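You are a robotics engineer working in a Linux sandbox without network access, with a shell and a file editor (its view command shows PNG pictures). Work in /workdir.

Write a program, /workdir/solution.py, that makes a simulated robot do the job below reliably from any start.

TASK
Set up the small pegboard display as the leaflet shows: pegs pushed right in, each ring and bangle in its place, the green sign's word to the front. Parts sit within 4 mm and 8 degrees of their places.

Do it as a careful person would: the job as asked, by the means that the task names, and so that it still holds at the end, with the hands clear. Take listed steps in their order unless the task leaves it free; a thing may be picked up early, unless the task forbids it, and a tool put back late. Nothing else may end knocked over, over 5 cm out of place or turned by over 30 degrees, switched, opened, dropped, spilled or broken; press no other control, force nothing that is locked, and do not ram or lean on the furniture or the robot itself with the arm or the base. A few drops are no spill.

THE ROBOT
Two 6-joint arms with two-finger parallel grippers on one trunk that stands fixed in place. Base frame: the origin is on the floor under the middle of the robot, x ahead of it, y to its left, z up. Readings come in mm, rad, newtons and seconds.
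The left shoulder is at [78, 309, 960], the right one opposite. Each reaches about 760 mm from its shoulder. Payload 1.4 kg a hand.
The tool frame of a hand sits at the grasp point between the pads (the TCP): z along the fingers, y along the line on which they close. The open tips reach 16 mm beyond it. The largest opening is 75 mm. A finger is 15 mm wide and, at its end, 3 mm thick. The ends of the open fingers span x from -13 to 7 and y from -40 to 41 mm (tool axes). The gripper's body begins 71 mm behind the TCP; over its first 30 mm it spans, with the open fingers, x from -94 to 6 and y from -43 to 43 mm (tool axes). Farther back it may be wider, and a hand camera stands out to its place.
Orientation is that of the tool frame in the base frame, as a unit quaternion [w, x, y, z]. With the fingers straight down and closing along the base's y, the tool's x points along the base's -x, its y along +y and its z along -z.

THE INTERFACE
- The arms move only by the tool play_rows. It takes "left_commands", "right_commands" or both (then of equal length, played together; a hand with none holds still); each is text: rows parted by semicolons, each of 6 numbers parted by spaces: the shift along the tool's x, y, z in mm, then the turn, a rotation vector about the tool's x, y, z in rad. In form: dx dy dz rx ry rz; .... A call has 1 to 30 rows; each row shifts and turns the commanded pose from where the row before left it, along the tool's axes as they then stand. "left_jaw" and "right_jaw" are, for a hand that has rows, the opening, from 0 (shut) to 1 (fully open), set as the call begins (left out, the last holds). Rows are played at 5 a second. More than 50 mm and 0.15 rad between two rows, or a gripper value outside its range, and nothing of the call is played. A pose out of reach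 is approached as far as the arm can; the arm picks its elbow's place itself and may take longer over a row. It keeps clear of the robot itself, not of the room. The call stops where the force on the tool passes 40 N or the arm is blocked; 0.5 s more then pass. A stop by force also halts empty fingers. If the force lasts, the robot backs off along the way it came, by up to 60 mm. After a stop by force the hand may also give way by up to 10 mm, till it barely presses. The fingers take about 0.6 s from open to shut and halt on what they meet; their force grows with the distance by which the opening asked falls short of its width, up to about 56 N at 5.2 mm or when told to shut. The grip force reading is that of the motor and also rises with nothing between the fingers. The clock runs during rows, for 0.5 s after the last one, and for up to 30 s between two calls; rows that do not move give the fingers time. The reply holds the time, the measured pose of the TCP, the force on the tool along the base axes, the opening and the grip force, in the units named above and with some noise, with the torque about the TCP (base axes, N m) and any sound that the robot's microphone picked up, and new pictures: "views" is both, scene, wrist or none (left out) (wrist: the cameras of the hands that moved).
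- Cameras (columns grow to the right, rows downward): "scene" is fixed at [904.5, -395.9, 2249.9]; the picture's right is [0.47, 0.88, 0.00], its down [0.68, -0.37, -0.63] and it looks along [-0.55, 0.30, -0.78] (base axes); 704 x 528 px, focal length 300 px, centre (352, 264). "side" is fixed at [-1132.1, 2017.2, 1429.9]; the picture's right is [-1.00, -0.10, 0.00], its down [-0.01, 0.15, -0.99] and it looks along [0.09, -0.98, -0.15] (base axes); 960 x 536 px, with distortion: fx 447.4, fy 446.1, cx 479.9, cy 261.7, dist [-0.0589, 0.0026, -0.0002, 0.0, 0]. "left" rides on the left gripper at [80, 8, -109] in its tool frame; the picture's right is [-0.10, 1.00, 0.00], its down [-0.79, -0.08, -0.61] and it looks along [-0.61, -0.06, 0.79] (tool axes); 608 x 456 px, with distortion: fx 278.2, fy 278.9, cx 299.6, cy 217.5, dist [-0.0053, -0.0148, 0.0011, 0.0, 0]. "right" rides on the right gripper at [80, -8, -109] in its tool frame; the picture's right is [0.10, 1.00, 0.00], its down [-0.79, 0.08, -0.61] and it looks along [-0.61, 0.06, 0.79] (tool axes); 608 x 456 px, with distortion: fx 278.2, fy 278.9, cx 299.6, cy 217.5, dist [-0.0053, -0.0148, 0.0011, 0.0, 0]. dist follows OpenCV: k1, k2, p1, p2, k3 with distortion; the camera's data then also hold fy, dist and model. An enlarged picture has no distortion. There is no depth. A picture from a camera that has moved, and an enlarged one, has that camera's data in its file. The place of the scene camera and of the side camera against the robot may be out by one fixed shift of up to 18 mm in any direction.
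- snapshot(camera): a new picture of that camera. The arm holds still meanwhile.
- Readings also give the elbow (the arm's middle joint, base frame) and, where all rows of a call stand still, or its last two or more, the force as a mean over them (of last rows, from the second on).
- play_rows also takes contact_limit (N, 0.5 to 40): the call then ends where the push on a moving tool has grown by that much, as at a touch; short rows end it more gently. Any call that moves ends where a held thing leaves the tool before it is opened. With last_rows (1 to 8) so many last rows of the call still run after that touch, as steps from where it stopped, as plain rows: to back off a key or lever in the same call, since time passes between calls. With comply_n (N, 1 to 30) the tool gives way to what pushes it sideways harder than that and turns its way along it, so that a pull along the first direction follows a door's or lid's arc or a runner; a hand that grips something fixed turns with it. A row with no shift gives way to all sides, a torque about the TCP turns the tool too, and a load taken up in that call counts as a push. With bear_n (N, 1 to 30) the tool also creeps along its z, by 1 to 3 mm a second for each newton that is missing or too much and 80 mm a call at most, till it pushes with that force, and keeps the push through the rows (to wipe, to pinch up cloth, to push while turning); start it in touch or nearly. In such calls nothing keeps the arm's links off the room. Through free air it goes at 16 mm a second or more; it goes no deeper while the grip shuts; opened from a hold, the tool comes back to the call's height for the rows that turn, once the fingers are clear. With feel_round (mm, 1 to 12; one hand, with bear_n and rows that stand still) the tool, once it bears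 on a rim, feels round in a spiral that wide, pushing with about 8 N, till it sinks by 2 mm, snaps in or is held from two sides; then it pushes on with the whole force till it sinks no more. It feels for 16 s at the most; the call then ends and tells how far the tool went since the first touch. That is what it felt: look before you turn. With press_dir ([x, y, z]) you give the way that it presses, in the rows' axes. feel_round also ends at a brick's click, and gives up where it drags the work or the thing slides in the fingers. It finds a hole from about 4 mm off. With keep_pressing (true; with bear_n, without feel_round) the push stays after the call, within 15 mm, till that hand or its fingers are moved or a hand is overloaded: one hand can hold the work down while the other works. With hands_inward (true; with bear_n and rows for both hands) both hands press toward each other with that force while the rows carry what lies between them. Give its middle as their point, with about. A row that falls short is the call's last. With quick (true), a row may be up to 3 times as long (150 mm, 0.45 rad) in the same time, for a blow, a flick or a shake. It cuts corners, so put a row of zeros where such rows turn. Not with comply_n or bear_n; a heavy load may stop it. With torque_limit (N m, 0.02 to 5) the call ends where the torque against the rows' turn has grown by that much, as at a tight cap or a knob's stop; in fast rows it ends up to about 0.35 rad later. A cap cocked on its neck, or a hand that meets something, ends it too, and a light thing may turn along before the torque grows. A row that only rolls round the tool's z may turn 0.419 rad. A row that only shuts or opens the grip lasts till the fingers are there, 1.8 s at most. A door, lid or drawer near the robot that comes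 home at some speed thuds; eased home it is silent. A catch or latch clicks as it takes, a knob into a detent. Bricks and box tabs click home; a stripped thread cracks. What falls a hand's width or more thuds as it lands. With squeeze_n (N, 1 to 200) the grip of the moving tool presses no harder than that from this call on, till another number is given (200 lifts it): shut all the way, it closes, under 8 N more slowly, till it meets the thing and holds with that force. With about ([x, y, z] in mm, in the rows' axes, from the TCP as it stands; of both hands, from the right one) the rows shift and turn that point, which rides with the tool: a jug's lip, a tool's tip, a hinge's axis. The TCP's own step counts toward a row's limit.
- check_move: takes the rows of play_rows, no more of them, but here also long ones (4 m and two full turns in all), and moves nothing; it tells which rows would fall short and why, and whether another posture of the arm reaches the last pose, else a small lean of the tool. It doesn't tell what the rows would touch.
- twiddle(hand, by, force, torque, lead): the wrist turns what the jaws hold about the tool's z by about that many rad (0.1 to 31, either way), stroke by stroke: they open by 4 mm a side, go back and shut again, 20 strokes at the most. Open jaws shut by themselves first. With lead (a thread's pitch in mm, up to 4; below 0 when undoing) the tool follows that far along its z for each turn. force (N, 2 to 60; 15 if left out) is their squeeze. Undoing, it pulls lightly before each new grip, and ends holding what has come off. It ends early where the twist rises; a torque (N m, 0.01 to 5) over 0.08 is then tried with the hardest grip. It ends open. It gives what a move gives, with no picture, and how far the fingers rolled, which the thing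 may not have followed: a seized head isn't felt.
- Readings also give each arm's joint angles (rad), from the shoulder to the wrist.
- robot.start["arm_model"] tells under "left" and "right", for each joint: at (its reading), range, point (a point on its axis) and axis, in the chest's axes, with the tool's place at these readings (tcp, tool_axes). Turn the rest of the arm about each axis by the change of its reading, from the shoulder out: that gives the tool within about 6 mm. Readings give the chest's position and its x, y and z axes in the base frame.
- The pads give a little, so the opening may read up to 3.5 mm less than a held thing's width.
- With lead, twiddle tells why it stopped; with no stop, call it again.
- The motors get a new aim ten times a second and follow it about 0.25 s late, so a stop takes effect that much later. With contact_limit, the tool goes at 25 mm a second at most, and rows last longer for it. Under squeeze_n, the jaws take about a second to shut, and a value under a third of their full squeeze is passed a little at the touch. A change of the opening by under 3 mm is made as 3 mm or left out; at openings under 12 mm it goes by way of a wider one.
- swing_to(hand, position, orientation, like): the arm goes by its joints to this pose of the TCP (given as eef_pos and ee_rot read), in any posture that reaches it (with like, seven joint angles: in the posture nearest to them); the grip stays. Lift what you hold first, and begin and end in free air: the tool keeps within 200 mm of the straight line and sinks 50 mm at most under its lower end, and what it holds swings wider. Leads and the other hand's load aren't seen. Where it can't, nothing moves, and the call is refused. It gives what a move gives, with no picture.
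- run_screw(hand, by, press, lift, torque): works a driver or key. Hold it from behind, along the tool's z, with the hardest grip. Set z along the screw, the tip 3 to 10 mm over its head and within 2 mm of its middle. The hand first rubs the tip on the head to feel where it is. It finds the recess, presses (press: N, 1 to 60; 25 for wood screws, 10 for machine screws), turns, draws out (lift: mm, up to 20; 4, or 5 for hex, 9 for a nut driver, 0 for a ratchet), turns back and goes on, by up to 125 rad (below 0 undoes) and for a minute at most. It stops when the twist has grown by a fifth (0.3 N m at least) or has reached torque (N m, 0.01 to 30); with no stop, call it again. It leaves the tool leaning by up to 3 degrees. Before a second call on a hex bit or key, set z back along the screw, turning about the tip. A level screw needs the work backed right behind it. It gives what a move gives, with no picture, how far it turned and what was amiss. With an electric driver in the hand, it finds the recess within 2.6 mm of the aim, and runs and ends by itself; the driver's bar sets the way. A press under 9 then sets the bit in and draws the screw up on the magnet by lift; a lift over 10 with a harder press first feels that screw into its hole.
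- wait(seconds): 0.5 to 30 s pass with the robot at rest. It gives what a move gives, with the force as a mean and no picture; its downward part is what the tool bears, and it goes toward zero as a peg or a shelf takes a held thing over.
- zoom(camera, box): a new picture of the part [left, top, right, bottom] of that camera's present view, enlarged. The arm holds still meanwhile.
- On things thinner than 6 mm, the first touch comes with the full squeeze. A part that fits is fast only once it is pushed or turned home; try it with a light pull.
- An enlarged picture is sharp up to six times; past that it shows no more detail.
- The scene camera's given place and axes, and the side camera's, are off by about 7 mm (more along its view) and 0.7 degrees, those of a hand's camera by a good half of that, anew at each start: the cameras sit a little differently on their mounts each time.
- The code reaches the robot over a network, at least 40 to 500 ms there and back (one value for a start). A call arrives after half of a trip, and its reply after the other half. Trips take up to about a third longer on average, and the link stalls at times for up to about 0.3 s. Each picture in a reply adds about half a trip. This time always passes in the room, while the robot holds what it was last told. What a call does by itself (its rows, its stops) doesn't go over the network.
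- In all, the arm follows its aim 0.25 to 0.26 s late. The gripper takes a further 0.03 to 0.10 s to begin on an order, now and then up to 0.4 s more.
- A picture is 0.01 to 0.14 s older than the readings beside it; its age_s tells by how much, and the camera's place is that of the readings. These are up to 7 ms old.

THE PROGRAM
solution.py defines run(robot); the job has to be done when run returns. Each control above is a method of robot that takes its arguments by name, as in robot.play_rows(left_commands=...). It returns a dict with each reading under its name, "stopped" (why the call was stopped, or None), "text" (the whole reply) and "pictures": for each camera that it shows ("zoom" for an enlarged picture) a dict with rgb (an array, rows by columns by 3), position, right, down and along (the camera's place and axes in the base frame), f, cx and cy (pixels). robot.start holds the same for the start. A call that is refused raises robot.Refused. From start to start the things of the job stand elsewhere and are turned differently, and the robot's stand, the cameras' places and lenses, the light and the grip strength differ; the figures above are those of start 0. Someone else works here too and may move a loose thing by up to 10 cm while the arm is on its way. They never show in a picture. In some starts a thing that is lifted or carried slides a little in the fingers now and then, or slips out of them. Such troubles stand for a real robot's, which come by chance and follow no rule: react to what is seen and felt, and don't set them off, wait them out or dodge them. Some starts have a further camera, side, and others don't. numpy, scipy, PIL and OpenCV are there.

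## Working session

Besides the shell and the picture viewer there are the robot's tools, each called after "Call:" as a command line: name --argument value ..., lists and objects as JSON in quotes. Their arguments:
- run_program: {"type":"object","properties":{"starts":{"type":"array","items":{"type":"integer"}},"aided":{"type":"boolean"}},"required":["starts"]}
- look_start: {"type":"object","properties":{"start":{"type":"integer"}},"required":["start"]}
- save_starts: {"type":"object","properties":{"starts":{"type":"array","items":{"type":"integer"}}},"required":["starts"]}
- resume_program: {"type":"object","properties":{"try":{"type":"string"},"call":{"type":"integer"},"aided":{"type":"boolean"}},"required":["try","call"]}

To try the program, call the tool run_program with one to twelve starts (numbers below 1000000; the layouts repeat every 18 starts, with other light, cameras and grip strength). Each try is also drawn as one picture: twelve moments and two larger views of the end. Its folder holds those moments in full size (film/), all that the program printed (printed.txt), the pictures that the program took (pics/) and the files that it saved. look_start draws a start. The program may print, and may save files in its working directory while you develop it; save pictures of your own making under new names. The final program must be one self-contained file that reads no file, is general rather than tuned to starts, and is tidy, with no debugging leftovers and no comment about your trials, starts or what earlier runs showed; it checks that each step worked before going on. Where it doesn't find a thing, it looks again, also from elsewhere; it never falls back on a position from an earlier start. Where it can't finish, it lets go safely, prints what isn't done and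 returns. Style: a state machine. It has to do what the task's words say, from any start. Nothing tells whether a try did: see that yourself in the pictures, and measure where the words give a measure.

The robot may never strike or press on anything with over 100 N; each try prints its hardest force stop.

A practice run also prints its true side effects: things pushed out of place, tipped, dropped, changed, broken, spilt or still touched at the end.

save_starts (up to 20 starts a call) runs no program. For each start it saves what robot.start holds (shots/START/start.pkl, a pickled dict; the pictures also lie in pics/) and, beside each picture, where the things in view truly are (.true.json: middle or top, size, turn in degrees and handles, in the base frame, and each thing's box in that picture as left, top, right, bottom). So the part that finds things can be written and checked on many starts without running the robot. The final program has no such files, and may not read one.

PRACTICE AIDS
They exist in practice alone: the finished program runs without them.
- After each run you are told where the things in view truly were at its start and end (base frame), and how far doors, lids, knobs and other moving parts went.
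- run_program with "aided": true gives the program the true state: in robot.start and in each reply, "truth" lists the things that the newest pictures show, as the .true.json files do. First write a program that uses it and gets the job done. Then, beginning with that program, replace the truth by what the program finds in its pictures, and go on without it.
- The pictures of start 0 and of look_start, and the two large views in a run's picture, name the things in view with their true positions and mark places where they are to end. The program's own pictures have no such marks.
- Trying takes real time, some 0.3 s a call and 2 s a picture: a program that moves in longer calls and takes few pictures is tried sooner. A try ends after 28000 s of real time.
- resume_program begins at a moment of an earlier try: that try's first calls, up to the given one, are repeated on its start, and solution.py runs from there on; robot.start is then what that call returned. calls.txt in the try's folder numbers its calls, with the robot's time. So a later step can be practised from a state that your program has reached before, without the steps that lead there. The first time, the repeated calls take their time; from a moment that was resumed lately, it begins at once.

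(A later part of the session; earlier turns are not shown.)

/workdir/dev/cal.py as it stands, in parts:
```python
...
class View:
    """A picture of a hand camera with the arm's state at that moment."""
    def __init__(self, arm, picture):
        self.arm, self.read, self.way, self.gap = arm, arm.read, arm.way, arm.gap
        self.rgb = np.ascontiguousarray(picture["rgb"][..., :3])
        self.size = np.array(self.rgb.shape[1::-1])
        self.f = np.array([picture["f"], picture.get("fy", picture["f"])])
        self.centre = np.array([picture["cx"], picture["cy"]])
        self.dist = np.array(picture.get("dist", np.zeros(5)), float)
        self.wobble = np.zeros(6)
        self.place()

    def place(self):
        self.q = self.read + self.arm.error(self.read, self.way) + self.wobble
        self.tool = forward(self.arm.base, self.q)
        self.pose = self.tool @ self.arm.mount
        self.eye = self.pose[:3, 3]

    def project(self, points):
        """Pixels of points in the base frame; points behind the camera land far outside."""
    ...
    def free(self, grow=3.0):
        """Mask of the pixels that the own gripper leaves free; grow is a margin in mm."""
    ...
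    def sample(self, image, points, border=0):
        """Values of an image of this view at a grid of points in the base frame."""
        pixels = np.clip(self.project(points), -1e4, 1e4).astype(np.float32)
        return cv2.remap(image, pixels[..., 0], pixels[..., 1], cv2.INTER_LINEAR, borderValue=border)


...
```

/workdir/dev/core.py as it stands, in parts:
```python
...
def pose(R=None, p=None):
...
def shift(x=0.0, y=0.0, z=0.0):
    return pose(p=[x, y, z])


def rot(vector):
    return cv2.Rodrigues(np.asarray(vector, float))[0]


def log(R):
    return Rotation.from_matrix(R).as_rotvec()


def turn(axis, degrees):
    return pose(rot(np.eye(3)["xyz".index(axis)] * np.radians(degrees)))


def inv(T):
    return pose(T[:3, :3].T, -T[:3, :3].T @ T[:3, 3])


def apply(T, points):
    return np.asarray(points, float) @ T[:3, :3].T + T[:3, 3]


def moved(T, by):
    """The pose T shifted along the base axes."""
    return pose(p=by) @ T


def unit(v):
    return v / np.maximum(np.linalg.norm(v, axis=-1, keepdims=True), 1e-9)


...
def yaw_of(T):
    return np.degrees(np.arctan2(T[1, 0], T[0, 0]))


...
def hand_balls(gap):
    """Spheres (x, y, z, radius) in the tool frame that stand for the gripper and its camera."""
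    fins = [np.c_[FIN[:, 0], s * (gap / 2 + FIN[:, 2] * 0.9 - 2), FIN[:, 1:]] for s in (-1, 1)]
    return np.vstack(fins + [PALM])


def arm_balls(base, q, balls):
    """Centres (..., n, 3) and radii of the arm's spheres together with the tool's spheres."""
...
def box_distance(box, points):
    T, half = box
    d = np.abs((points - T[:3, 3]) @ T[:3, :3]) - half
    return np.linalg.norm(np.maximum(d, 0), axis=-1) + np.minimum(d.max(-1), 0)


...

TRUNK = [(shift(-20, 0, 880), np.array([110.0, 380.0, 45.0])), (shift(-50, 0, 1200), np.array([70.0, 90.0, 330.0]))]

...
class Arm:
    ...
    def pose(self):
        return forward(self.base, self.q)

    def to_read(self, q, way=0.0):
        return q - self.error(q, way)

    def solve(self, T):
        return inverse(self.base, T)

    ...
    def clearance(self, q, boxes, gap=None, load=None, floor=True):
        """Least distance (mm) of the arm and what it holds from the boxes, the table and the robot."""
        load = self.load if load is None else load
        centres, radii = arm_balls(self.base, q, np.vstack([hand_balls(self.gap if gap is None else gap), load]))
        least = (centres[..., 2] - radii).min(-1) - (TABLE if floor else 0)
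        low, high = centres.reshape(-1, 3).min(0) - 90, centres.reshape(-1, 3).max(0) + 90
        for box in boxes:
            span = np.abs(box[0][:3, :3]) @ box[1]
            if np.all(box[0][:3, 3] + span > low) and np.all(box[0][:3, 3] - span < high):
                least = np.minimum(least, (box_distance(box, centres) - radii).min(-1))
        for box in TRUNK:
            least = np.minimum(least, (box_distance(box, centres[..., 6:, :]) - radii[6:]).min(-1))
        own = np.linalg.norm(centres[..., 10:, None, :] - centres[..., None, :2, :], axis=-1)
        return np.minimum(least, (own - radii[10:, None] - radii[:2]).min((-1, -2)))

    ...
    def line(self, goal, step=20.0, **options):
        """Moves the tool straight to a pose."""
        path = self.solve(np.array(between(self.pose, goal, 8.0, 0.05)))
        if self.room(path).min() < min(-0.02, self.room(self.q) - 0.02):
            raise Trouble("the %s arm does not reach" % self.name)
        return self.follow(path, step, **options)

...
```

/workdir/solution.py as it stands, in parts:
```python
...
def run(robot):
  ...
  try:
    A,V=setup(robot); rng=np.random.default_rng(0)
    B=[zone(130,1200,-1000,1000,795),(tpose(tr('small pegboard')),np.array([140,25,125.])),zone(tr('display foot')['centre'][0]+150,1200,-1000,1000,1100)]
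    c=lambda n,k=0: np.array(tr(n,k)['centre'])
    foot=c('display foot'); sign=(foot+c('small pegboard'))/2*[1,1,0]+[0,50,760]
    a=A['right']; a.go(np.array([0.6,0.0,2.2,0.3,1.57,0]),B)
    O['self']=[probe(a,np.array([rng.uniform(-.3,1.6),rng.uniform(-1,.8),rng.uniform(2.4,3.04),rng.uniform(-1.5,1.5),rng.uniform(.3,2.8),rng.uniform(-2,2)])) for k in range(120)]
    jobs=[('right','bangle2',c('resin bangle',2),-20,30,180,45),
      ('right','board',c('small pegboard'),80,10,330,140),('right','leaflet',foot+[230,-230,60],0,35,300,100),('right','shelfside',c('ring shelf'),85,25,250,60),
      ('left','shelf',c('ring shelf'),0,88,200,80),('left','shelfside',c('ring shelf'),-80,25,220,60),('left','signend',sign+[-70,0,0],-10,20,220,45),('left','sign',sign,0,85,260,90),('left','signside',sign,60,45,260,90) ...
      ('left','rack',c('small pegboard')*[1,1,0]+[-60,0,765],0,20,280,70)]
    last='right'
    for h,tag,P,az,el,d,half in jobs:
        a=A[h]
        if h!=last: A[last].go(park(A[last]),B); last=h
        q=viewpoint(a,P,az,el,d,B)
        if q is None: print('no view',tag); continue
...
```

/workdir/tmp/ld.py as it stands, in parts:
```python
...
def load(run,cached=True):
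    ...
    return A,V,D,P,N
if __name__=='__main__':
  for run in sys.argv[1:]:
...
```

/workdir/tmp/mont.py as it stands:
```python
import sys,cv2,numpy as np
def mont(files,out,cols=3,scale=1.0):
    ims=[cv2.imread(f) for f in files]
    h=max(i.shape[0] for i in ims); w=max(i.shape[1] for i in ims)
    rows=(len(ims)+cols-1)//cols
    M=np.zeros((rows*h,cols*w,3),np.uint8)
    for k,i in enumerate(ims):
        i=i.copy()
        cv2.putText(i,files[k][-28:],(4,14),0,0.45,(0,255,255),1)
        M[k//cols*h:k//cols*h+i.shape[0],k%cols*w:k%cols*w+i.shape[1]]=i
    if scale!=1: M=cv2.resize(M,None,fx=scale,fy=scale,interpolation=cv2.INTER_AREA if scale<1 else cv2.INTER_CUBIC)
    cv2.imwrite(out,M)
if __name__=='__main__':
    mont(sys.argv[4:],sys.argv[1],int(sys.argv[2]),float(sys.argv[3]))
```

```bash
cd /workdir/tmp; cat > slab.py <<'E'
from ld import *
import re
O=pickle.load(open('../runs/013_start21/O.pkl','rb'))
A,V,D,P,N=load('../runs/013_start21'); a=A['right']
def first(t):
    m=re.search(r'row (\d+): ([^;]*)',t); return (int(m.group(1)),m.group(2)) if m else (None,None)
OK=[];BAD=[]
for Q,t in O['self']+O['arms']:
    k,w=first(t)
    OK+=list(Q[:(k or 31)-1])
    if k and 'body' in w: BAD.append(Q[k-1])
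OK=np.array(OK);BAD=np.array(BAD)
cb,r=arm_balls(a.base,BAD,hand_balls(75)); co,_=arm_balls(a.base,OK,hand_balls(75)); cb=cb[:,7:];co=co[:,7:];r=r[7:]
res=[]
for x in range(110,180,5):
  for y in range(340,420,10):
    for z in range(870,930,5):
        B=(shift(0,0,z/2),np.array([x,y,z/2])); b=(box_distance(B,cb)-r).min(1); o=(box_distance(B,co)-r).min(1)
        res.append(((b>0).sum()*4+(o<0).sum(),x,y,z,(b>0).sum(),(o<0).sum(),o.min()))
for t in sorted(res)[:5]: print(t)
_,x,y,z,*_=sorted(res)[0]; B=(shift(0,0,z/2),np.array([x,y,z/2])); b=(box_distance(B,cb)-r).min(1); print(np.sort(b).round())
E
python slab.py
```

```text
(np.int64(177), 165, 360, 870, np.int64(12), np.int64(129), np.float64(-29.04511099556271))
(np.int64(177), 165, 370, 870, np.int64(12), np.int64(129), np.float64(-29.04511099556271))
(np.int64(177), 165, 380, 870, np.int64(12), np.int64(129), np.float64(-29.04511099556271))
(np.int64(177), 165, 390, 870, np.int64(12), np.int64(129), np.float64(-29.04511099556271))
(np.int64(177), 165, 400, 870, np.int64(12), np.int64(129), np.float64(-29.04511099556271))
[-32. -29. -27. -27. -27. -26. -26. -26. -26. -26. -25. -25. -25. -22. -21. -18. -16. -15. -14. -13. -10. -10. -10. -10. -10.  -9.  -9.  -9.  -9.  -8.  -8.  -8.  -8.  -8.  -8.  -7.  -7.  -6.  -6.
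  -5.  -5.  -4.  -4.  -4.  -4.  -4.  -4.  -4.  -3.  -2.  -1.  -1.  -0.   1.   1.   2.   2.   3.   7.  16.  19.  22.  63.  77. 192.]
```

```bash
cd /workdir; ls runs/013_start21/film | head -20; python - <<'E'
import cv2
ims=[]
for s,box in ((2,None),(7,None),(5,None)):
    ims.append(cv2.imread('/workdir/shots/%d/pics/000_scene.png'%s))
import numpy as np,glob
f=sorted(glob.glob('/workdir/runs/013_start21/film/*'))
a=cv2.imread(f[-1]); b=cv2.imread(f[-2]); print(a.shape,b.shape)
E
python tmp/mont.py tmp/m.png 3 1 shots/7/pics/000_scene.png shots/2/pics/000_scene.png $(ls runs/013_start21/film/* | tail -1)
```

```text
00_0s.png
01_20s.png
02_44s.png
03_63s.png
04_79s.png
05_96s.png
06_121s.png
07_144s.png
08_184s.png
09_222s.png
10_275s.png
11_306s.png
(400, 640, 3) (400, 640, 3)
```

View /workdir/tmp/m.png

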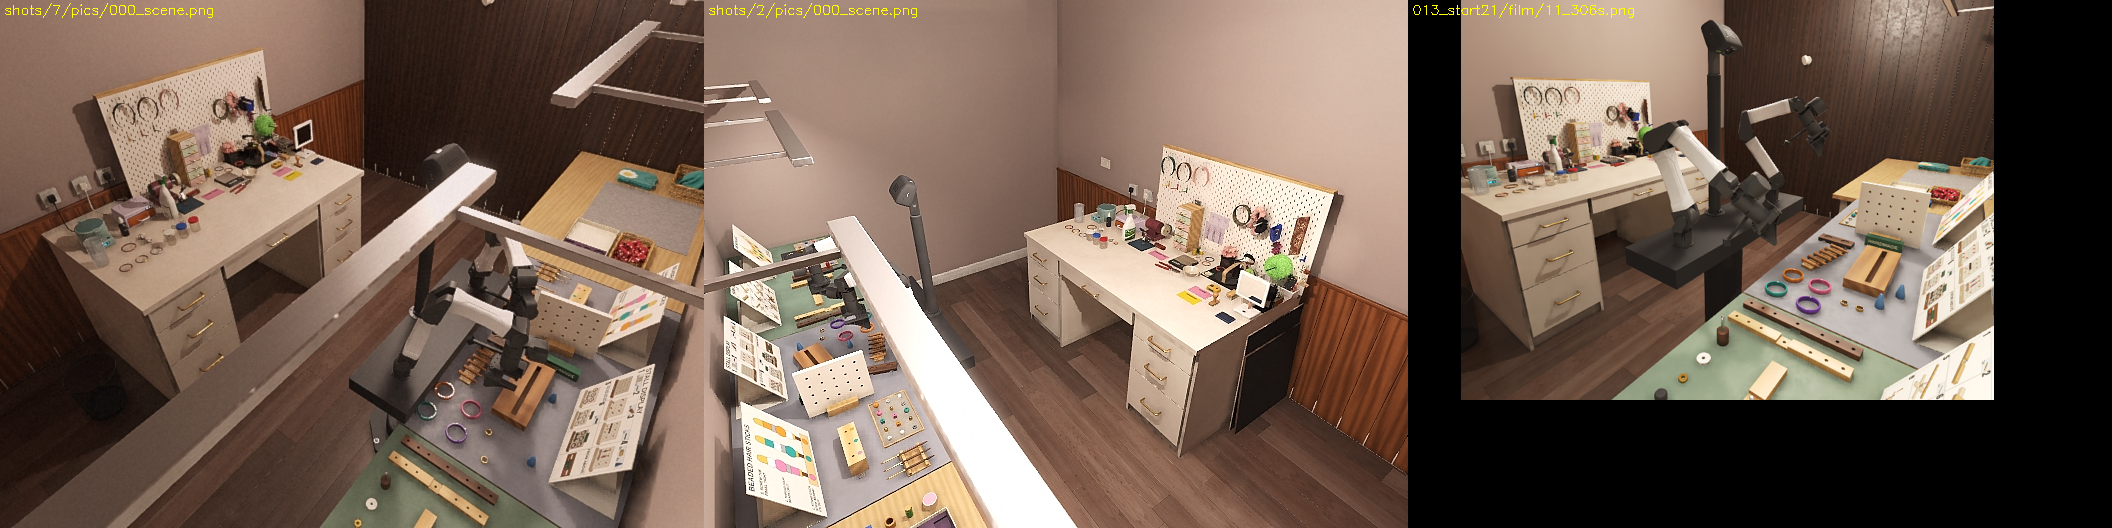

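```bash
cd /workdir/tmp; python - <<'E'
s=open('slab.py').read().split('res=[]')[0]
exec(s)
res=[]
for x in range(130,190,5):
  for y in (400,450):
    for z in range(880,925,5):
      for z0 in range(790,870,10):
        B=(shift(0,0,(z+z0)/2),np.array([x,y,(z-z0)/2])); b=(box_distance(B,cb)-r).min(1); o=(box_distance(B,co)-r).min(1)
        res.append((int((b>0).sum()*4+(o<0).sum()),x,y,z,z0,int((b>0).sum()),int((o<0).sum()),round(o.min())))
for t in sorted(res)[:5]: print(t)
_,x,y,z,z0,*_=sorted(res)[0]; B=(shift(0,0,(z+z0)/2),np.array([x,y,(z-z0)/2])); d=box_distance(B,cb)-r; b=d.min(1); print(np.sort(b).round()); print(d.argmin(1)[np.argsort(b)])
E
```

```text
(240, 165, 400, 880, 790, 11, 196, -39)
(241, 165, 450, 880, 790, 11, 197, -39)
(244, 165, 400, 880, 800, 12, 196, -39)
(245, 165, 450, 880, 800, 12, 197, -39)
(254, 140, 400, 880, 790, 44, 78, -34)
[-42. -37. -37. -35. -35. -34. -32. -27. -26. -26. -26. -26. -26. -25. -24. -21. -21. -20. -17. -16. -15. -14. -13. -11. -11. -11. -11. -10. -10. -10.  -9.  -9.  -8.  -8.  -8.  -8.  -8.  -7.  -7.
  -6.  -6.  -5.  -5.  -4.  -4.  -4.  -3.  -3.  -2.  -1.  -1.  -0.  -0.  -0.   1.   1.   2.   3.   5.   6.   9.  12.  53.  67. 182.]
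[51 51 51 51 51 49 51 51 51 51 51 51 51 51 51 51 46 51 51 18 21 23 51 25 25 50 27 23 19 35 31 51  4 31 23 31 25 31 27  4 51  6  4 21  4 30 19 31 31 30 30 51 23 30 27 30 30 30 51 51 51 16  3 51 51]
```

```bash
cd /workdir/tmp; cat > rect.py <<'E'
from ld import *
def zooms(run):
    A,V,D,P,N=load(run); out={}
    for i,z in enumerate(pickle.load(open(run+'/zooms.pkl','rb'))):
        a=A[z['arm']]; a.read,a.way,a.gap=z['read'],z['way'],z['gap']; out[z['tag']+('' if z['tag'] not in out else str(i))]=View(a,z['pic'])
    return out,V,D
def rect(v,o,ex,ey,w,h,W=640,H=420,step=10):
    s=max(w/W,h/H); u,t=np.meshgrid((np.arange(W)-W/2)*s,(H/2-np.arange(H))*s)
    im=v.sample(v.rgb,np.array(o)+u[...,None]*np.array(ex)+t[...,None]*np.array(ey))[...,::-1].copy()
    im=(255*(im/255.)**0.7).astype(np.uint8)
    for k in range(-40,41):
        x=int(round(W/2+k*step/s)); y=int(round(H/2-k*step/s)); ov=im.copy()
        cv2.line(ov,(x,0),(x,H),(0,255,255)); cv2.line(ov,(0,y),(W,y),(0,255,255)); im=cv2.addWeighted(ov,.3,im,.7,0)
        if k%2==0: cv2.putText(im,str(k*step),(x+1,10),0,.35,(255,255,255)); cv2.putText(im,str(k*step),(0,y-1),0,.35,(255,255,255))
    return im
def ax(deg): return np.array([np.cos(np.radians(deg)),np.sin(np.radians(deg)),0])
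if __name__=='__main__':
    Z,V,D=zooms('../runs/012_start21'); Y,_,_=zooms('../runs/013_start21')
    ims=[rect(Z['foot'],[584,124,774],ax(-89),ax(1),320,150),
     rect(Z['peg'],[398,55,759],ax(-14),ax(76),90,50,step=5),
     rect(Y['shelf'],[393,280,757],ax(-2),ax(88),150,60,step=5),
     rect(Y['shelfside'],[393,255,748],ax(-2),UP,150,40,step=5),
     rect(Y['sign'],[575,350,785],ax(0),ax(90),170,60,step=5),
     rect(Z['cone'],[650,-69,764],ax(-80),UP,60,60,step=5),
     rect(Z['ring'],[562,-120,749],ax(0),ax(90),34,34,step=2),
     rect(Z['bangle'],[363,-186,756],ax(0),ax(90),90,90,step=5),
     rect(Z['foot2'],[584,240,774],ax(-89),ax(1),120,80,step=5)]
    cv2.imwrite('m.png',np.vstack([np.hstack(ims[i:i+3]) for i in(0,3,6)]))
E
python rect.py
```

```text
(no output)
```

View /workdir/tmp/m.png

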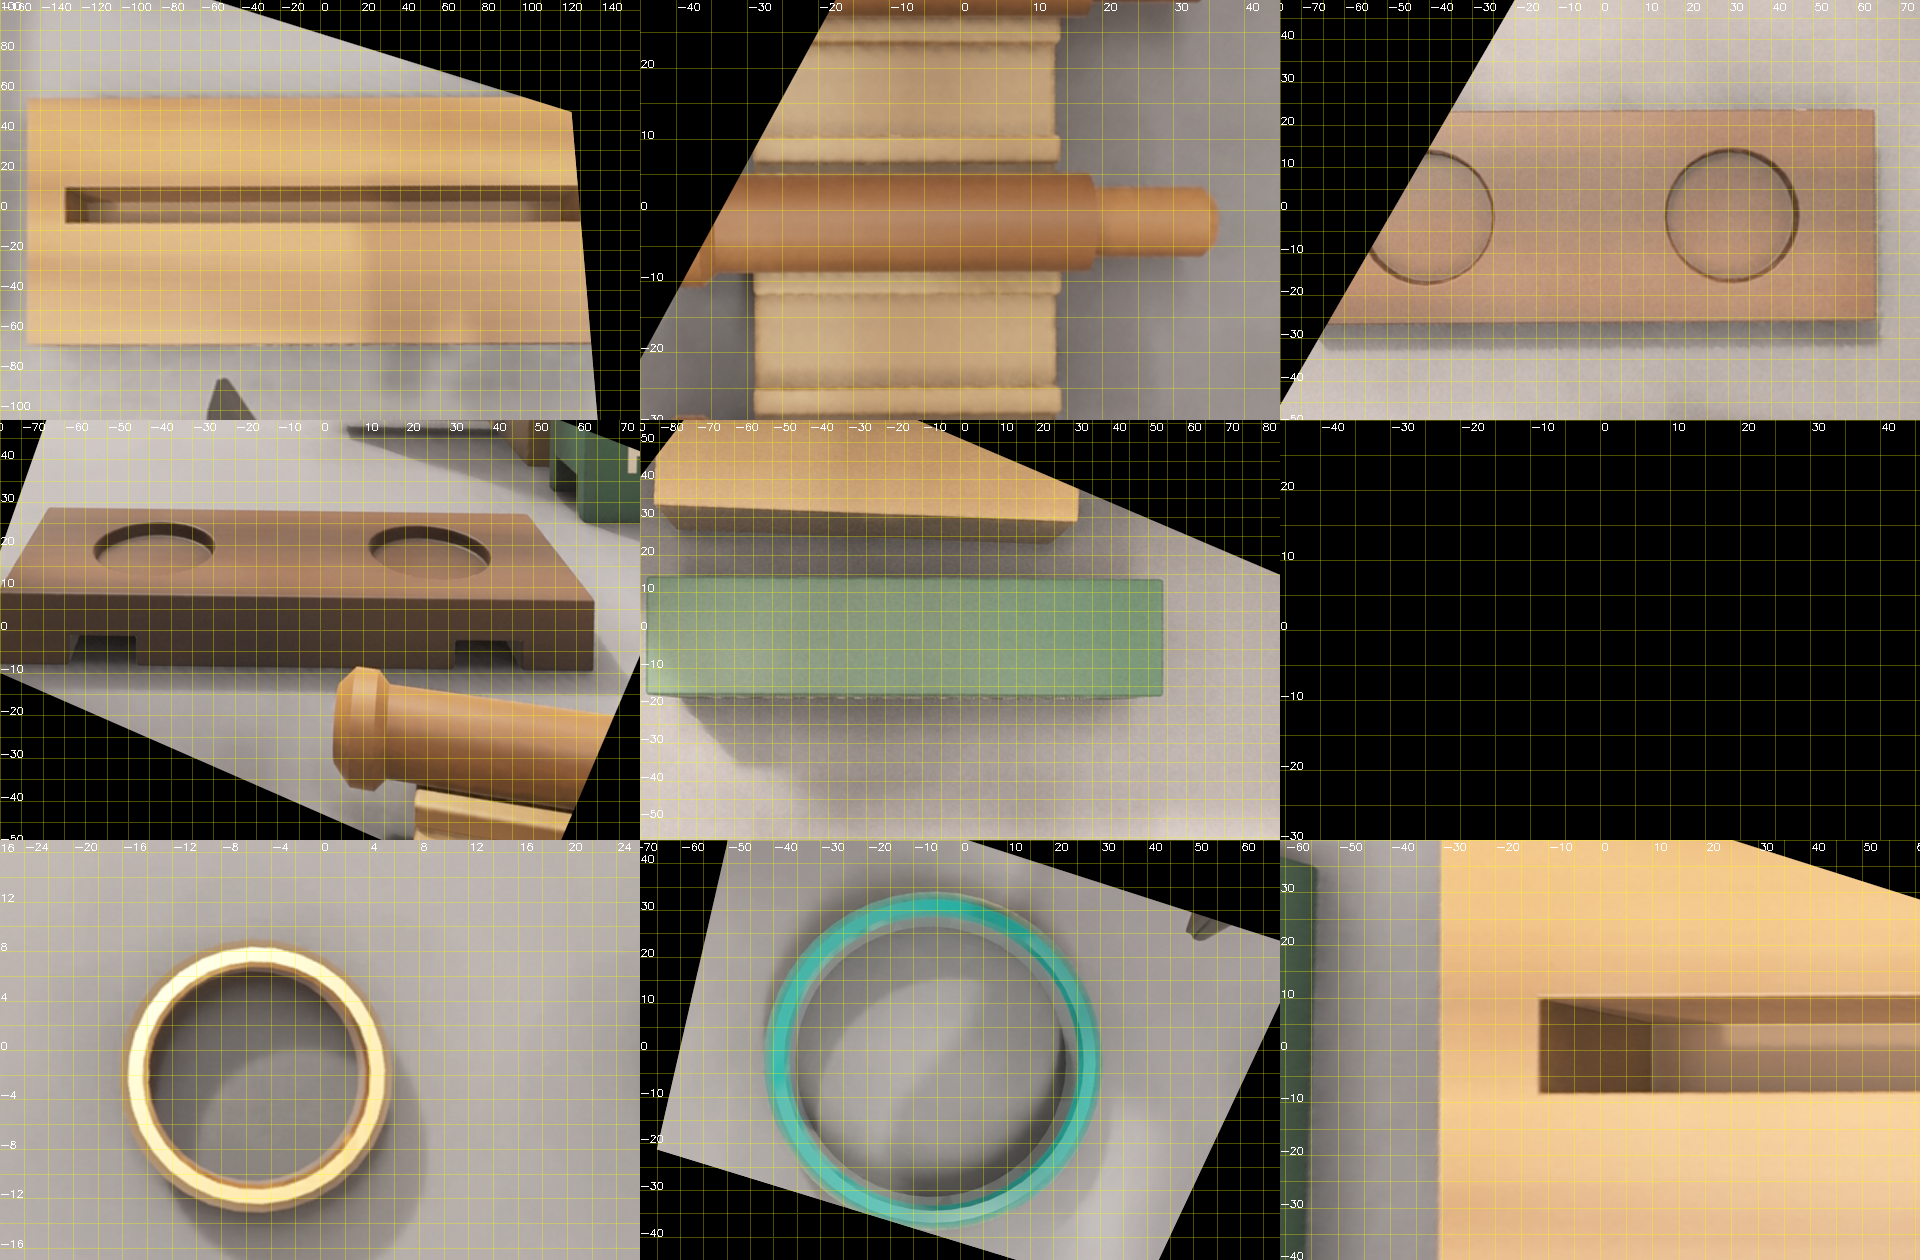

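```bash
cd /workdir; python - <<'E'
s=open('dev/core.py').read()
s=s.replace('''TRUNK = [(shift(-20, 0, 880), np.array([110.0, 380.0, 45.0])), (shift(-50, 0, 1200), np.array([70.0, 90.0, 330.0]))]''',
'''TRUNK = [(shift(0, 0, 845), np.array([155.0, 450.0, 40.0])), (shift(-60, 0, 1200), np.array([55.0, 70.0, 330.0])),
         (shift(60, 300, 900), np.array([50.0, 50.0, 65.0])), (shift(60, -300, 900), np.array([50.0, 50.0, 65.0]))]''')
s=s.replace('''        for box in TRUNK:
            least = np.minimum(least, (box_distance(box, centres[..., 6:, :]) - radii[6:]).min(-1))
''','''        centres, radii = arm_balls(self.base, self.to_read(q), hand_balls(self.gap if gap is None else gap))
        for box in TRUNK:
            least = np.minimum(least, (box_distance(box, centres[..., 7:, :]) - radii[7:]).min(-1))
''')
open('dev/core.py','w').write(s)
E
cat > dev/see.py <<'E'
from cal import *
#BEGIN


# ---------------------------------------------------------------- shapes of the parts

def circle(centre, u, v, radius, n):
    """Points and tangents of a circle in the plane of the unit vectors u and v."""
    a = (np.arange(n) + 0.5)[:, None] * 2 * np.pi / n
    return centre + radius * (np.cos(a) * u + np.sin(a) * v), np.cos(a) * v - np.sin(a) * u


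class Block:
    """A box about its middle, less some boxes (middle, half size) and bores (middle, axis, radius, half length)."""

    def __init__(self, size, cuts=(), bores=(), spacing=4.0):
        self.half, self.bores = np.array(size) / 2, bores
        self.cuts = [(np.array(c, float), np.array(h, float)) for c, h in cuts]
        points, tangents = [], []
        for middle, half in [(np.zeros(3), self.half)] + self.cuts:
            low, high = np.maximum(middle - half, -self.half), np.minimum(middle + half, self.half)
            for k, (along, u, v) in enumerate(np.roll(np.eye(3), -k, 0) for k in range(3)):
                n = max(3, int((high - low)[k] / spacing))
                line = (low[k] + (high - low)[k] * (np.arange(n) + 0.5) / n)[:, None] * along
                for corner in (a * u + b * v for a in (low, high) for b in (low, high)):
                    around = sum(self.inside(line + corner + 0.2 * (a * u + b * v)) * 1 for a in (-1, 1) for b in (-1, 1))
                    points.append((line + corner)[around % 2 == 1])
                    tangents.append(np.tile(along, (len(points[-1]), 1)))
        for middle, axis, radius, length in bores:
            along, u, v = np.roll(np.eye(3), -axis, 0)
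            for end in (-1, 1):
                if abs(middle[axis] + end * length) >= self.half[axis]:
                    centre = np.array(middle) * (1 - along) + end * along * self.half
                    for found, part in zip((points, tangents), circle(centre, u, v, radius, 12 + int(radius))):
                        found.append(part)
        self.points, self.tangents = np.vstack(points), np.vstack(tangents)

    def inside(self, p):
        solid = np.all(np.abs(p) < self.half, -1)
        for middle, half in self.cuts:
            solid &= np.any(np.abs(p - middle) > half, -1)
        candidates = p[solid]
        kept = np.ones(len(candidates), bool)
        for middle, axis, radius, length in self.bores:
            d = (candidates - middle) ** 2
            kept &= (d[:, axis] > length ** 2) | (d.sum(1) - d[:, axis] > radius ** 2)
        solid[solid] = kept
        return solid

    def edges(self, eye):
        return self.points, self.tangents, np.ones(len(self.points), bool)


class Turned:
    """A body turned about z, from its outline of (radius, z) with z rising; it may have a bore."""

    def __init__(self, outline, bore=0.0, creases=()):
        self.r, self.z = np.array(outline, float).T
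        self.bore, self.half = bore, np.array([self.r.max(), self.r.max(), self.z.max()])
        rims = list(outline) + ([(bore, self.z[0]), (bore, self.z[-1])] if bore else [])
        circles = [circle([0, 0, z], np.eye(3)[0], np.eye(3)[1], r, 28 + int(r)) for r, z in rims]
        self.points, self.tangents = (np.vstack(part) for part in zip(*circles))
        self.sharp = np.concatenate([[k in creases or k >= len(outline)] * len(c[0]) for k, c in enumerate(circles)])

    def inside(self, p):
        r = np.hypot(p[..., 0], p[..., 1])
        return (r < np.interp(p[..., 2], self.z, self.r, 0, 0)) & (r > self.bore)

    def edges(self, eye):
        z = np.arange(self.z[0] + 0.4, self.z[-1], 1.5)
        r = np.interp(z, self.z, self.r)
        slope = (np.interp(z + 0.05, self.z, self.r) - r) / 0.05
        c = (r - slope * (z - eye[2])) / max(np.hypot(eye[0], eye[1]), 1e-6)
        z, r, slope, c = (np.tile(v[np.abs(c) < 1], 2) for v in (z, r, slope, c))
        a = np.arctan2(eye[1], eye[0]) + np.arccos(c) * np.repeat([-1, 1], len(c) // 2)
        points = np.c_[r * np.cos(a), r * np.sin(a), z]
        tangents = unit(np.c_[slope * np.cos(a), slope * np.sin(a), np.ones(len(a))])
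        return np.vstack([self.points, points]), np.vstack([self.tangents, tangents]), np.r_[self.sharp, z > 1e9]


HOLES = {(row, column): np.array([0.0, 90.0 - 45 * column, 82.5 - 45 * row]) for row in range(4) for column in range(5)}
FOOT = Block((125, 300, 34), [((8.25, 0, 17), (9.4, 130.7, 26))], spacing=5.0)
BOARD = Block((18, 260, 235), bores=[(h, 0, 5.0, 10) for h in HOLES.values()], spacing=8.0)
SHELF = Block((50, 140, 17), [((0, y, -8.5), (30, 7.7, 7)) for y in (-45, 45)],
              [((0, y, 8.5), 2, 15.8, 3) for y in (-36, 36)], 3.0)
SIGN = Block((31.5, 140, 45), [((0, 0, -22.5), (9.5, 80, 12))], spacing=3.0)
PEG = Turned([(6.5, -39), (9, -36), (9, -33.2), (7, -31.5), (7, 21.2), (4.9, 21.5), (4.9, 37.2), (3.6, 39)])
CONE = Turned([(13, -24), (14, -22.5), (14, -20), (4.2, 21.5), (2.8, 23.5), (1, 24)])
RING = Turned([(10.6, -4.5), (11.4, -2.2), (11.4, 2.2), (10.6, 4.5)], 9.0, (3, 0))
BANGLE = Turned([(34, -8), (36.3, -4.5), (37, 0), (36.3, 4.5), (34, 8)], 31.0)


# ---------------------------------------------------------------- fitting a shape to pictures

def tint(rgb):
    """Brightness, redness and blueness, as logarithms."""
    r, g, b = np.moveaxis(np.log(np.asarray(rgb, np.float32) + 8), -1, 0)
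    return np.stack([(r + g + b) / 3, r - g, b - g], -1)


def hidden(eye, points, boxes):
    """Which points have one of the boxes between them and the eye."""
    out = np.zeros(len(points), bool)
    for T, half in boxes:
        start = apply(inv(T), eye)
        way = apply(inv(T), points) - start
        way = np.where(np.abs(way) < 1e-9, 1e-9, way)
        a, b = (-half - start) / way, (half - start) / way
        enter, leave = np.minimum(a, b).max(1), np.maximum(a, b).min(1)
        out |= (enter < leave) & (leave > 0) & (enter < 0.995)
    return out


def outline(shape, T, view, boxes):
    """Visible edge points of a shape: places, pixels, normals in the picture, and whether they bound the shape."""
    eye = apply(inv(T), view.eye)
    points, tangents, sharp = shape.edges(eye)
    world = apply(T, points)
    pixels = view.project(world)
    keep = np.all((pixels > 3) & (pixels < view.size - 4), 1) & ~hidden(view.eye, world, boxes)
    keep[keep] = view.open[tuple(pixels[keep].astype(int).T[::-1])] > 0
    back = unit(eye - points)
    keep &= np.linalg.norm(np.cross(back, tangents), axis=1) > 0.25
    points, tangents, sharp, back = points[keep], tangents[keep], sharp[keep], back[keep]
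    across = unit(np.cross(back, tangents))
    steps = np.geomspace(0.4, 2 * shape.half.max(), 16)[:, None, None]
    front = np.array([shape.inside(points + s * 0.2 * across + steps * back).any(0) for s in (-1, 1)])
    behind = np.array([shape.inside(points + s * 0.2 * across - np.r_[0 * steps[:1], steps] * back).any(0) for s in (-1, 1)])
    body = front | behind
    bound = body[0] != body[1]
    keep = bound | (sharp & ~front.all(0) & body[0])
    across *= np.where(body[1] & bound, -1, 1)[:, None]
    points, across, tangents = points[keep], across[keep], tangents[keep]
    pixels = view.project(apply(T, points))
    along = unit(view.project(apply(T, points + 0.1 * tangents)) - pixels)
    normals = along[:, ::-1] * [1, -1]
    normals *= np.sign((normals * (view.project(apply(T, points + 0.1 * across)) - pixels)).sum(1))[:, None]
    return points, pixels, normals, bound[keep]


def edge_candidates(view, colour, pixels, normals, bound, reach):
    """Offsets (px) and strengths of the colour edges on each normal within the reach."""
    step = max(0.7, reach / 28)
    s = np.arange(-int(reach / step) - 4, int(reach / step) + 5) * step
    image = view.blurred(step * 0.7)
    lines = 0
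    for side in (-1.2 * step, 0, 1.2 * step):
        at = ((pixels + side * normals[:, ::-1] * [1, -1])[:, None] + s[:, None] * normals[:, None]).astype(np.float32)
        lines = lines + cv2.remap(image, at[..., 0], at[..., 1], cv2.INTER_LINEAR, borderMode=cv2.BORDER_REPLICATE) / 3
    change = np.linalg.norm(lines[:, 2:] - lines[:, :-2], axis=-1)
    like = likeness(tint(lines) - view.grey, colour) if colour else np.ones(lines.shape[:2])
    peak, before, after = change[:, 3:-3], change[:, 2:-4], change[:, 4:-2]
    offsets = s[4:-4] + step * 0.5 * (before - after) / np.minimum(before + after - 2 * peak, -1e-6) * (peak >= before) * (peak > after)
    inner, outer = np.maximum(like[:, :-8], like[:, 2:-6]), like[:, 8:]
    belongs = np.where(bound[:, None], 0.3 * inner + 0.7 * np.clip(inner - outer, 0, 1), 0.6 * np.maximum(inner, outer))
    contrast = peak / (lines[:, 4:-4].mean(-1) + 40)
    strength = contrast ** 2 / (contrast ** 2 + 0.07 ** 2) * (belongs + 0.03) * (peak >= before) * (peak > after)
    return offsets, strength


class Fit:
    """A fitted pose, the share of the outline that the pictures bear out, and how much outline was in view."""

    def __init__(self, T, support, seen, spread):
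        self.pose, self.support, self.seen, self.spread = T, support, seen, spread


def fit(shape, colour, start, views, freedom, reach=6.0, boxes=(), frame=None):
    """Moves a shape from its starting pose until its edges lie on those of the pictures.

    freedom: standard deviations (mm, degrees) of the pose along and about the axes of the frame."""
    frame = start if frame is None else frame
    prior = np.diag(1 / np.r_[freedom[:3], np.radians(freedom[3:])] ** 2)
    axes, T, total = frame[:3, :3], start, np.zeros(6)
    for search in (reach, reach / 2, min(reach / 4, 1.5), 0.0):
        pivot = apply(T @ inv(start), frame[:3, 3])
        rows, candidates = [], []
        for view in views:
            points, pixels, normals, bound = outline(shape, T, view, boxes)
            if len(points) < 5:
                continue
            world = apply(T, points)
            slope = np.stack([((view.project(world + 0.1 * a) - pixels) * normals).sum(1) / 0.1 for a in np.eye(3)], 1)
            scale = np.median(np.linalg.norm(slope, axis=1))
            grain = max(0.8, 0.14 * scale)
            wide = max(search * scale, 4 * grain)
            offsets, strength = edge_candidates(view, colour, pixels, normals, bound, wide)
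            best = np.argsort(-strength, 1)[:, :5]
            rows.append(np.c_[slope @ axes, np.cross(world - pivot, slope) @ axes] / grain)
            candidates.append([np.take_along_axis(offsets, best, 1) / grain, np.take_along_axis(strength, best, 1),
                               np.full((len(points), 1), wide / grain)])
        if not rows:
            return Fit(start, 0.0, 0, np.array(freedom, float))
        J = np.vstack(rows)
        offsets, strength, wide = (np.vstack(part) for part in zip(*candidates))
        step = np.zeros(6)
        for narrow in np.geomspace(0.5, 0.18, 10):
            sigma = np.maximum(wide * narrow, 0.9)
            weight = strength * np.exp(-0.5 * ((offsets - (J @ step)[:, None]) / sigma) ** 2)
            share = weight / (weight.sum(1, keepdims=True) + 0.12)
            w = share.sum(1) / sigma[:, 0] ** 2 / 4
            aim = (share * offsets).sum(1) / (share.sum(1) + 1e-9)
            H = J.T @ (J * w[:, None]) + prior
            step = np.linalg.solve(H, J.T @ (w * aim) - prior @ total)
        total += step
        T = pose(rot(axes @ step[3:]), pivot + axes @ step[:3]) @ pose(p=-pivot) @ T
    near = np.abs(offsets - (J @ step)[:, None]) < 2
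    spread = np.sqrt(np.diag(np.linalg.inv(H))) * [1, 1, 1, 57.3, 57.3, 57.3]
    return Fit(T, float(np.mean((strength * near).max(1) > 0.2)), len(J), spread)
E
python - <<'E'
s=open('/workdir/dev/cal.py').read()
s=s.replace('''        self.wobble = np.zeros(6)
        self.place()
''','''        self.wobble, self.grey, self.blurs = np.zeros(6), np.zeros(3), {}
        self.place()
        self.open = self.free()

    def blurred(self, sigma):
        sigma = max(round(sigma * 2) / 2, 0.5)
        if sigma not in self.blurs:
            self.blurs = {sigma: cv2.GaussianBlur(self.rgb.astype(np.float32), (0, 0), sigma)}
        return self.blurs[sigma]
''')
open('/workdir/dev/cal.py','w').write(s)
E
cat > tmp/draw.py <<'E'
from rect import *
from see import *
def draw(v,items,crop=None,scale=1,boxes=()):
    im=v.rgb[...,::-1].copy(); off=np.zeros(2)
    if crop is not None:
        c=v.project(crop[0]); h=crop[1]*v.f[0]/np.linalg.norm(np.array(crop[0])-v.eye); scale=228/h; off=c-[h*4/3,h]
    im=cv2.warpAffine(im,np.array([[scale,0,-off[0]*scale],[0,scale,-off[1]*scale]]),(608,456),flags=cv2.INTER_CUBIC)
    for sh,T in items:
        p,px,n,b=outline(sh,T,v,boxes)
        for u,bb in zip((px-off)*scale,b): cv2.circle(im,(int(u[0]*8),int(u[1]*8)),8,(0,0,255) if bb else (0,255,0),-1,cv2.LINE_AA,3)
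    return im
def sheet(ims,cols=3,out='m.png',s=1):
    ims=list(ims)+[0*ims[0]]*(-len(ims)%cols)
    im=np.vstack([np.hstack(ims[i:i+cols]) for i in range(0,len(ims),cols)]); cv2.imwrite(out,cv2.resize(im,None,fx=s,fy=s,interpolation=cv2.INTER_AREA))
def P(x,y,z,yaw=0): return moved(turn('z',yaw),[x,y,z])
E
cat > tmp/t1.py <<'E'
from draw import *
Z,V,D=zooms('../runs/012_start21'); Y,_,_=zooms('../runs/013_start21')
fr=(5,5,3,1,1,3); ims=[]
def go(name,sh,T,vs,show,fr=fr):
    t=time.time(); f=fit(sh,None,T,vs,fr,3); print(name,f.pose[:3,3],round(yaw_of(f.pose),2),f.pose[:3,2],round(f.support,2),f.seen,f.spread,round(time.time()-t,2))
    for v in show: ims.append(draw(v,[(sh,f.pose)]))
    return f.pose
go('foot',FOOT,P(578.5,123,757,1),[Z['foot'],Z['footend'],Z['foot2']],[Z['foot2']])
go('peg',PEG,P(394,54,759,-14)@turn('y',90),[Z['peg'],Z['pegside'],Z['pegend']],[Z['peg']])
go('peg',PEG,P(386,20,759,-14)@turn('y',90),[Z['peg'],Z['pegside'],Z['pegend']],[Z['pegside']])
go('cone',CONE,P(685,23,764),[Z['cone'],Z['cone2']],[Z['cone'],Z['cone2']])
go('ring',RING,P(556.5,-122,744.5),[Z['ring'],Z['ring2']],[Z['ring2']])
go('bangle',BANGLE,P(356.5,-188,748),[Z['bangle'],Y['bangle2']],[Y['bangle2']])
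go('shelf',SHELF,P(386.5,278.5,748.5,88),[Y['shelf'],Y['shelfside'],Y['shelfside5']],[Y['shelfside']])
go('sign',SIGN,P(559,348,762.5,90),[Y['sign'],Y['signend'],Y['signside']],[Y['signend']])
sheet(ims)
E
cd tmp; python t1.py
```

```text
foot [579.64 122.82 752.93] 1.19 [0.01 0.   1.  ] 0.87 778 [0.04 0.1  0.13 0.05 0.1  0.02] 0.06
peg [393.95  54.36 759.31] 165.91 [ 0.97 -0.24 -0.01] 0.77 404 [0.05 0.03 0.07 0.07 0.1  3.  ] 0.04
peg [385.34  19.52 759.22] 166.64 [ 0.97 -0.24 -0.01] 0.8 427 [0.04 0.03 0.05 0.07 0.08 3.  ] 0.03
cone [684.06  21.51 765.56] -0.02 [-0.03 -0.02  1.  ] 0.46 230 [0.08 0.05 0.09 0.18 0.24 2.98] 0.03
ring [ 556.72 -121.88  742.63] 0.01 [0.01 0.02 1.  ] 0.81 303 [0.03 0.03 0.05 0.3  0.27 3.  ] 0.04
bangle [ 357.26 -187.14  747.19] 0.02 [-0.01  0.03  1.  ] 0.49 402 [0.04 0.03 0.05 0.14 0.15 2.99] 0.03
shelf [388.02 279.05 747.95] 88.06 [ 0.01 -0.    1.  ] 0.85 631 [0.04 0.04 0.03 0.04 0.07 0.05] 0.07
sign [560.31 349.54 760.05] 89.93 [ 0.01 -0.    1.  ] 0.74 573 [0.03 0.07 0.07 0.07 0.08 0.04] 0.06
```

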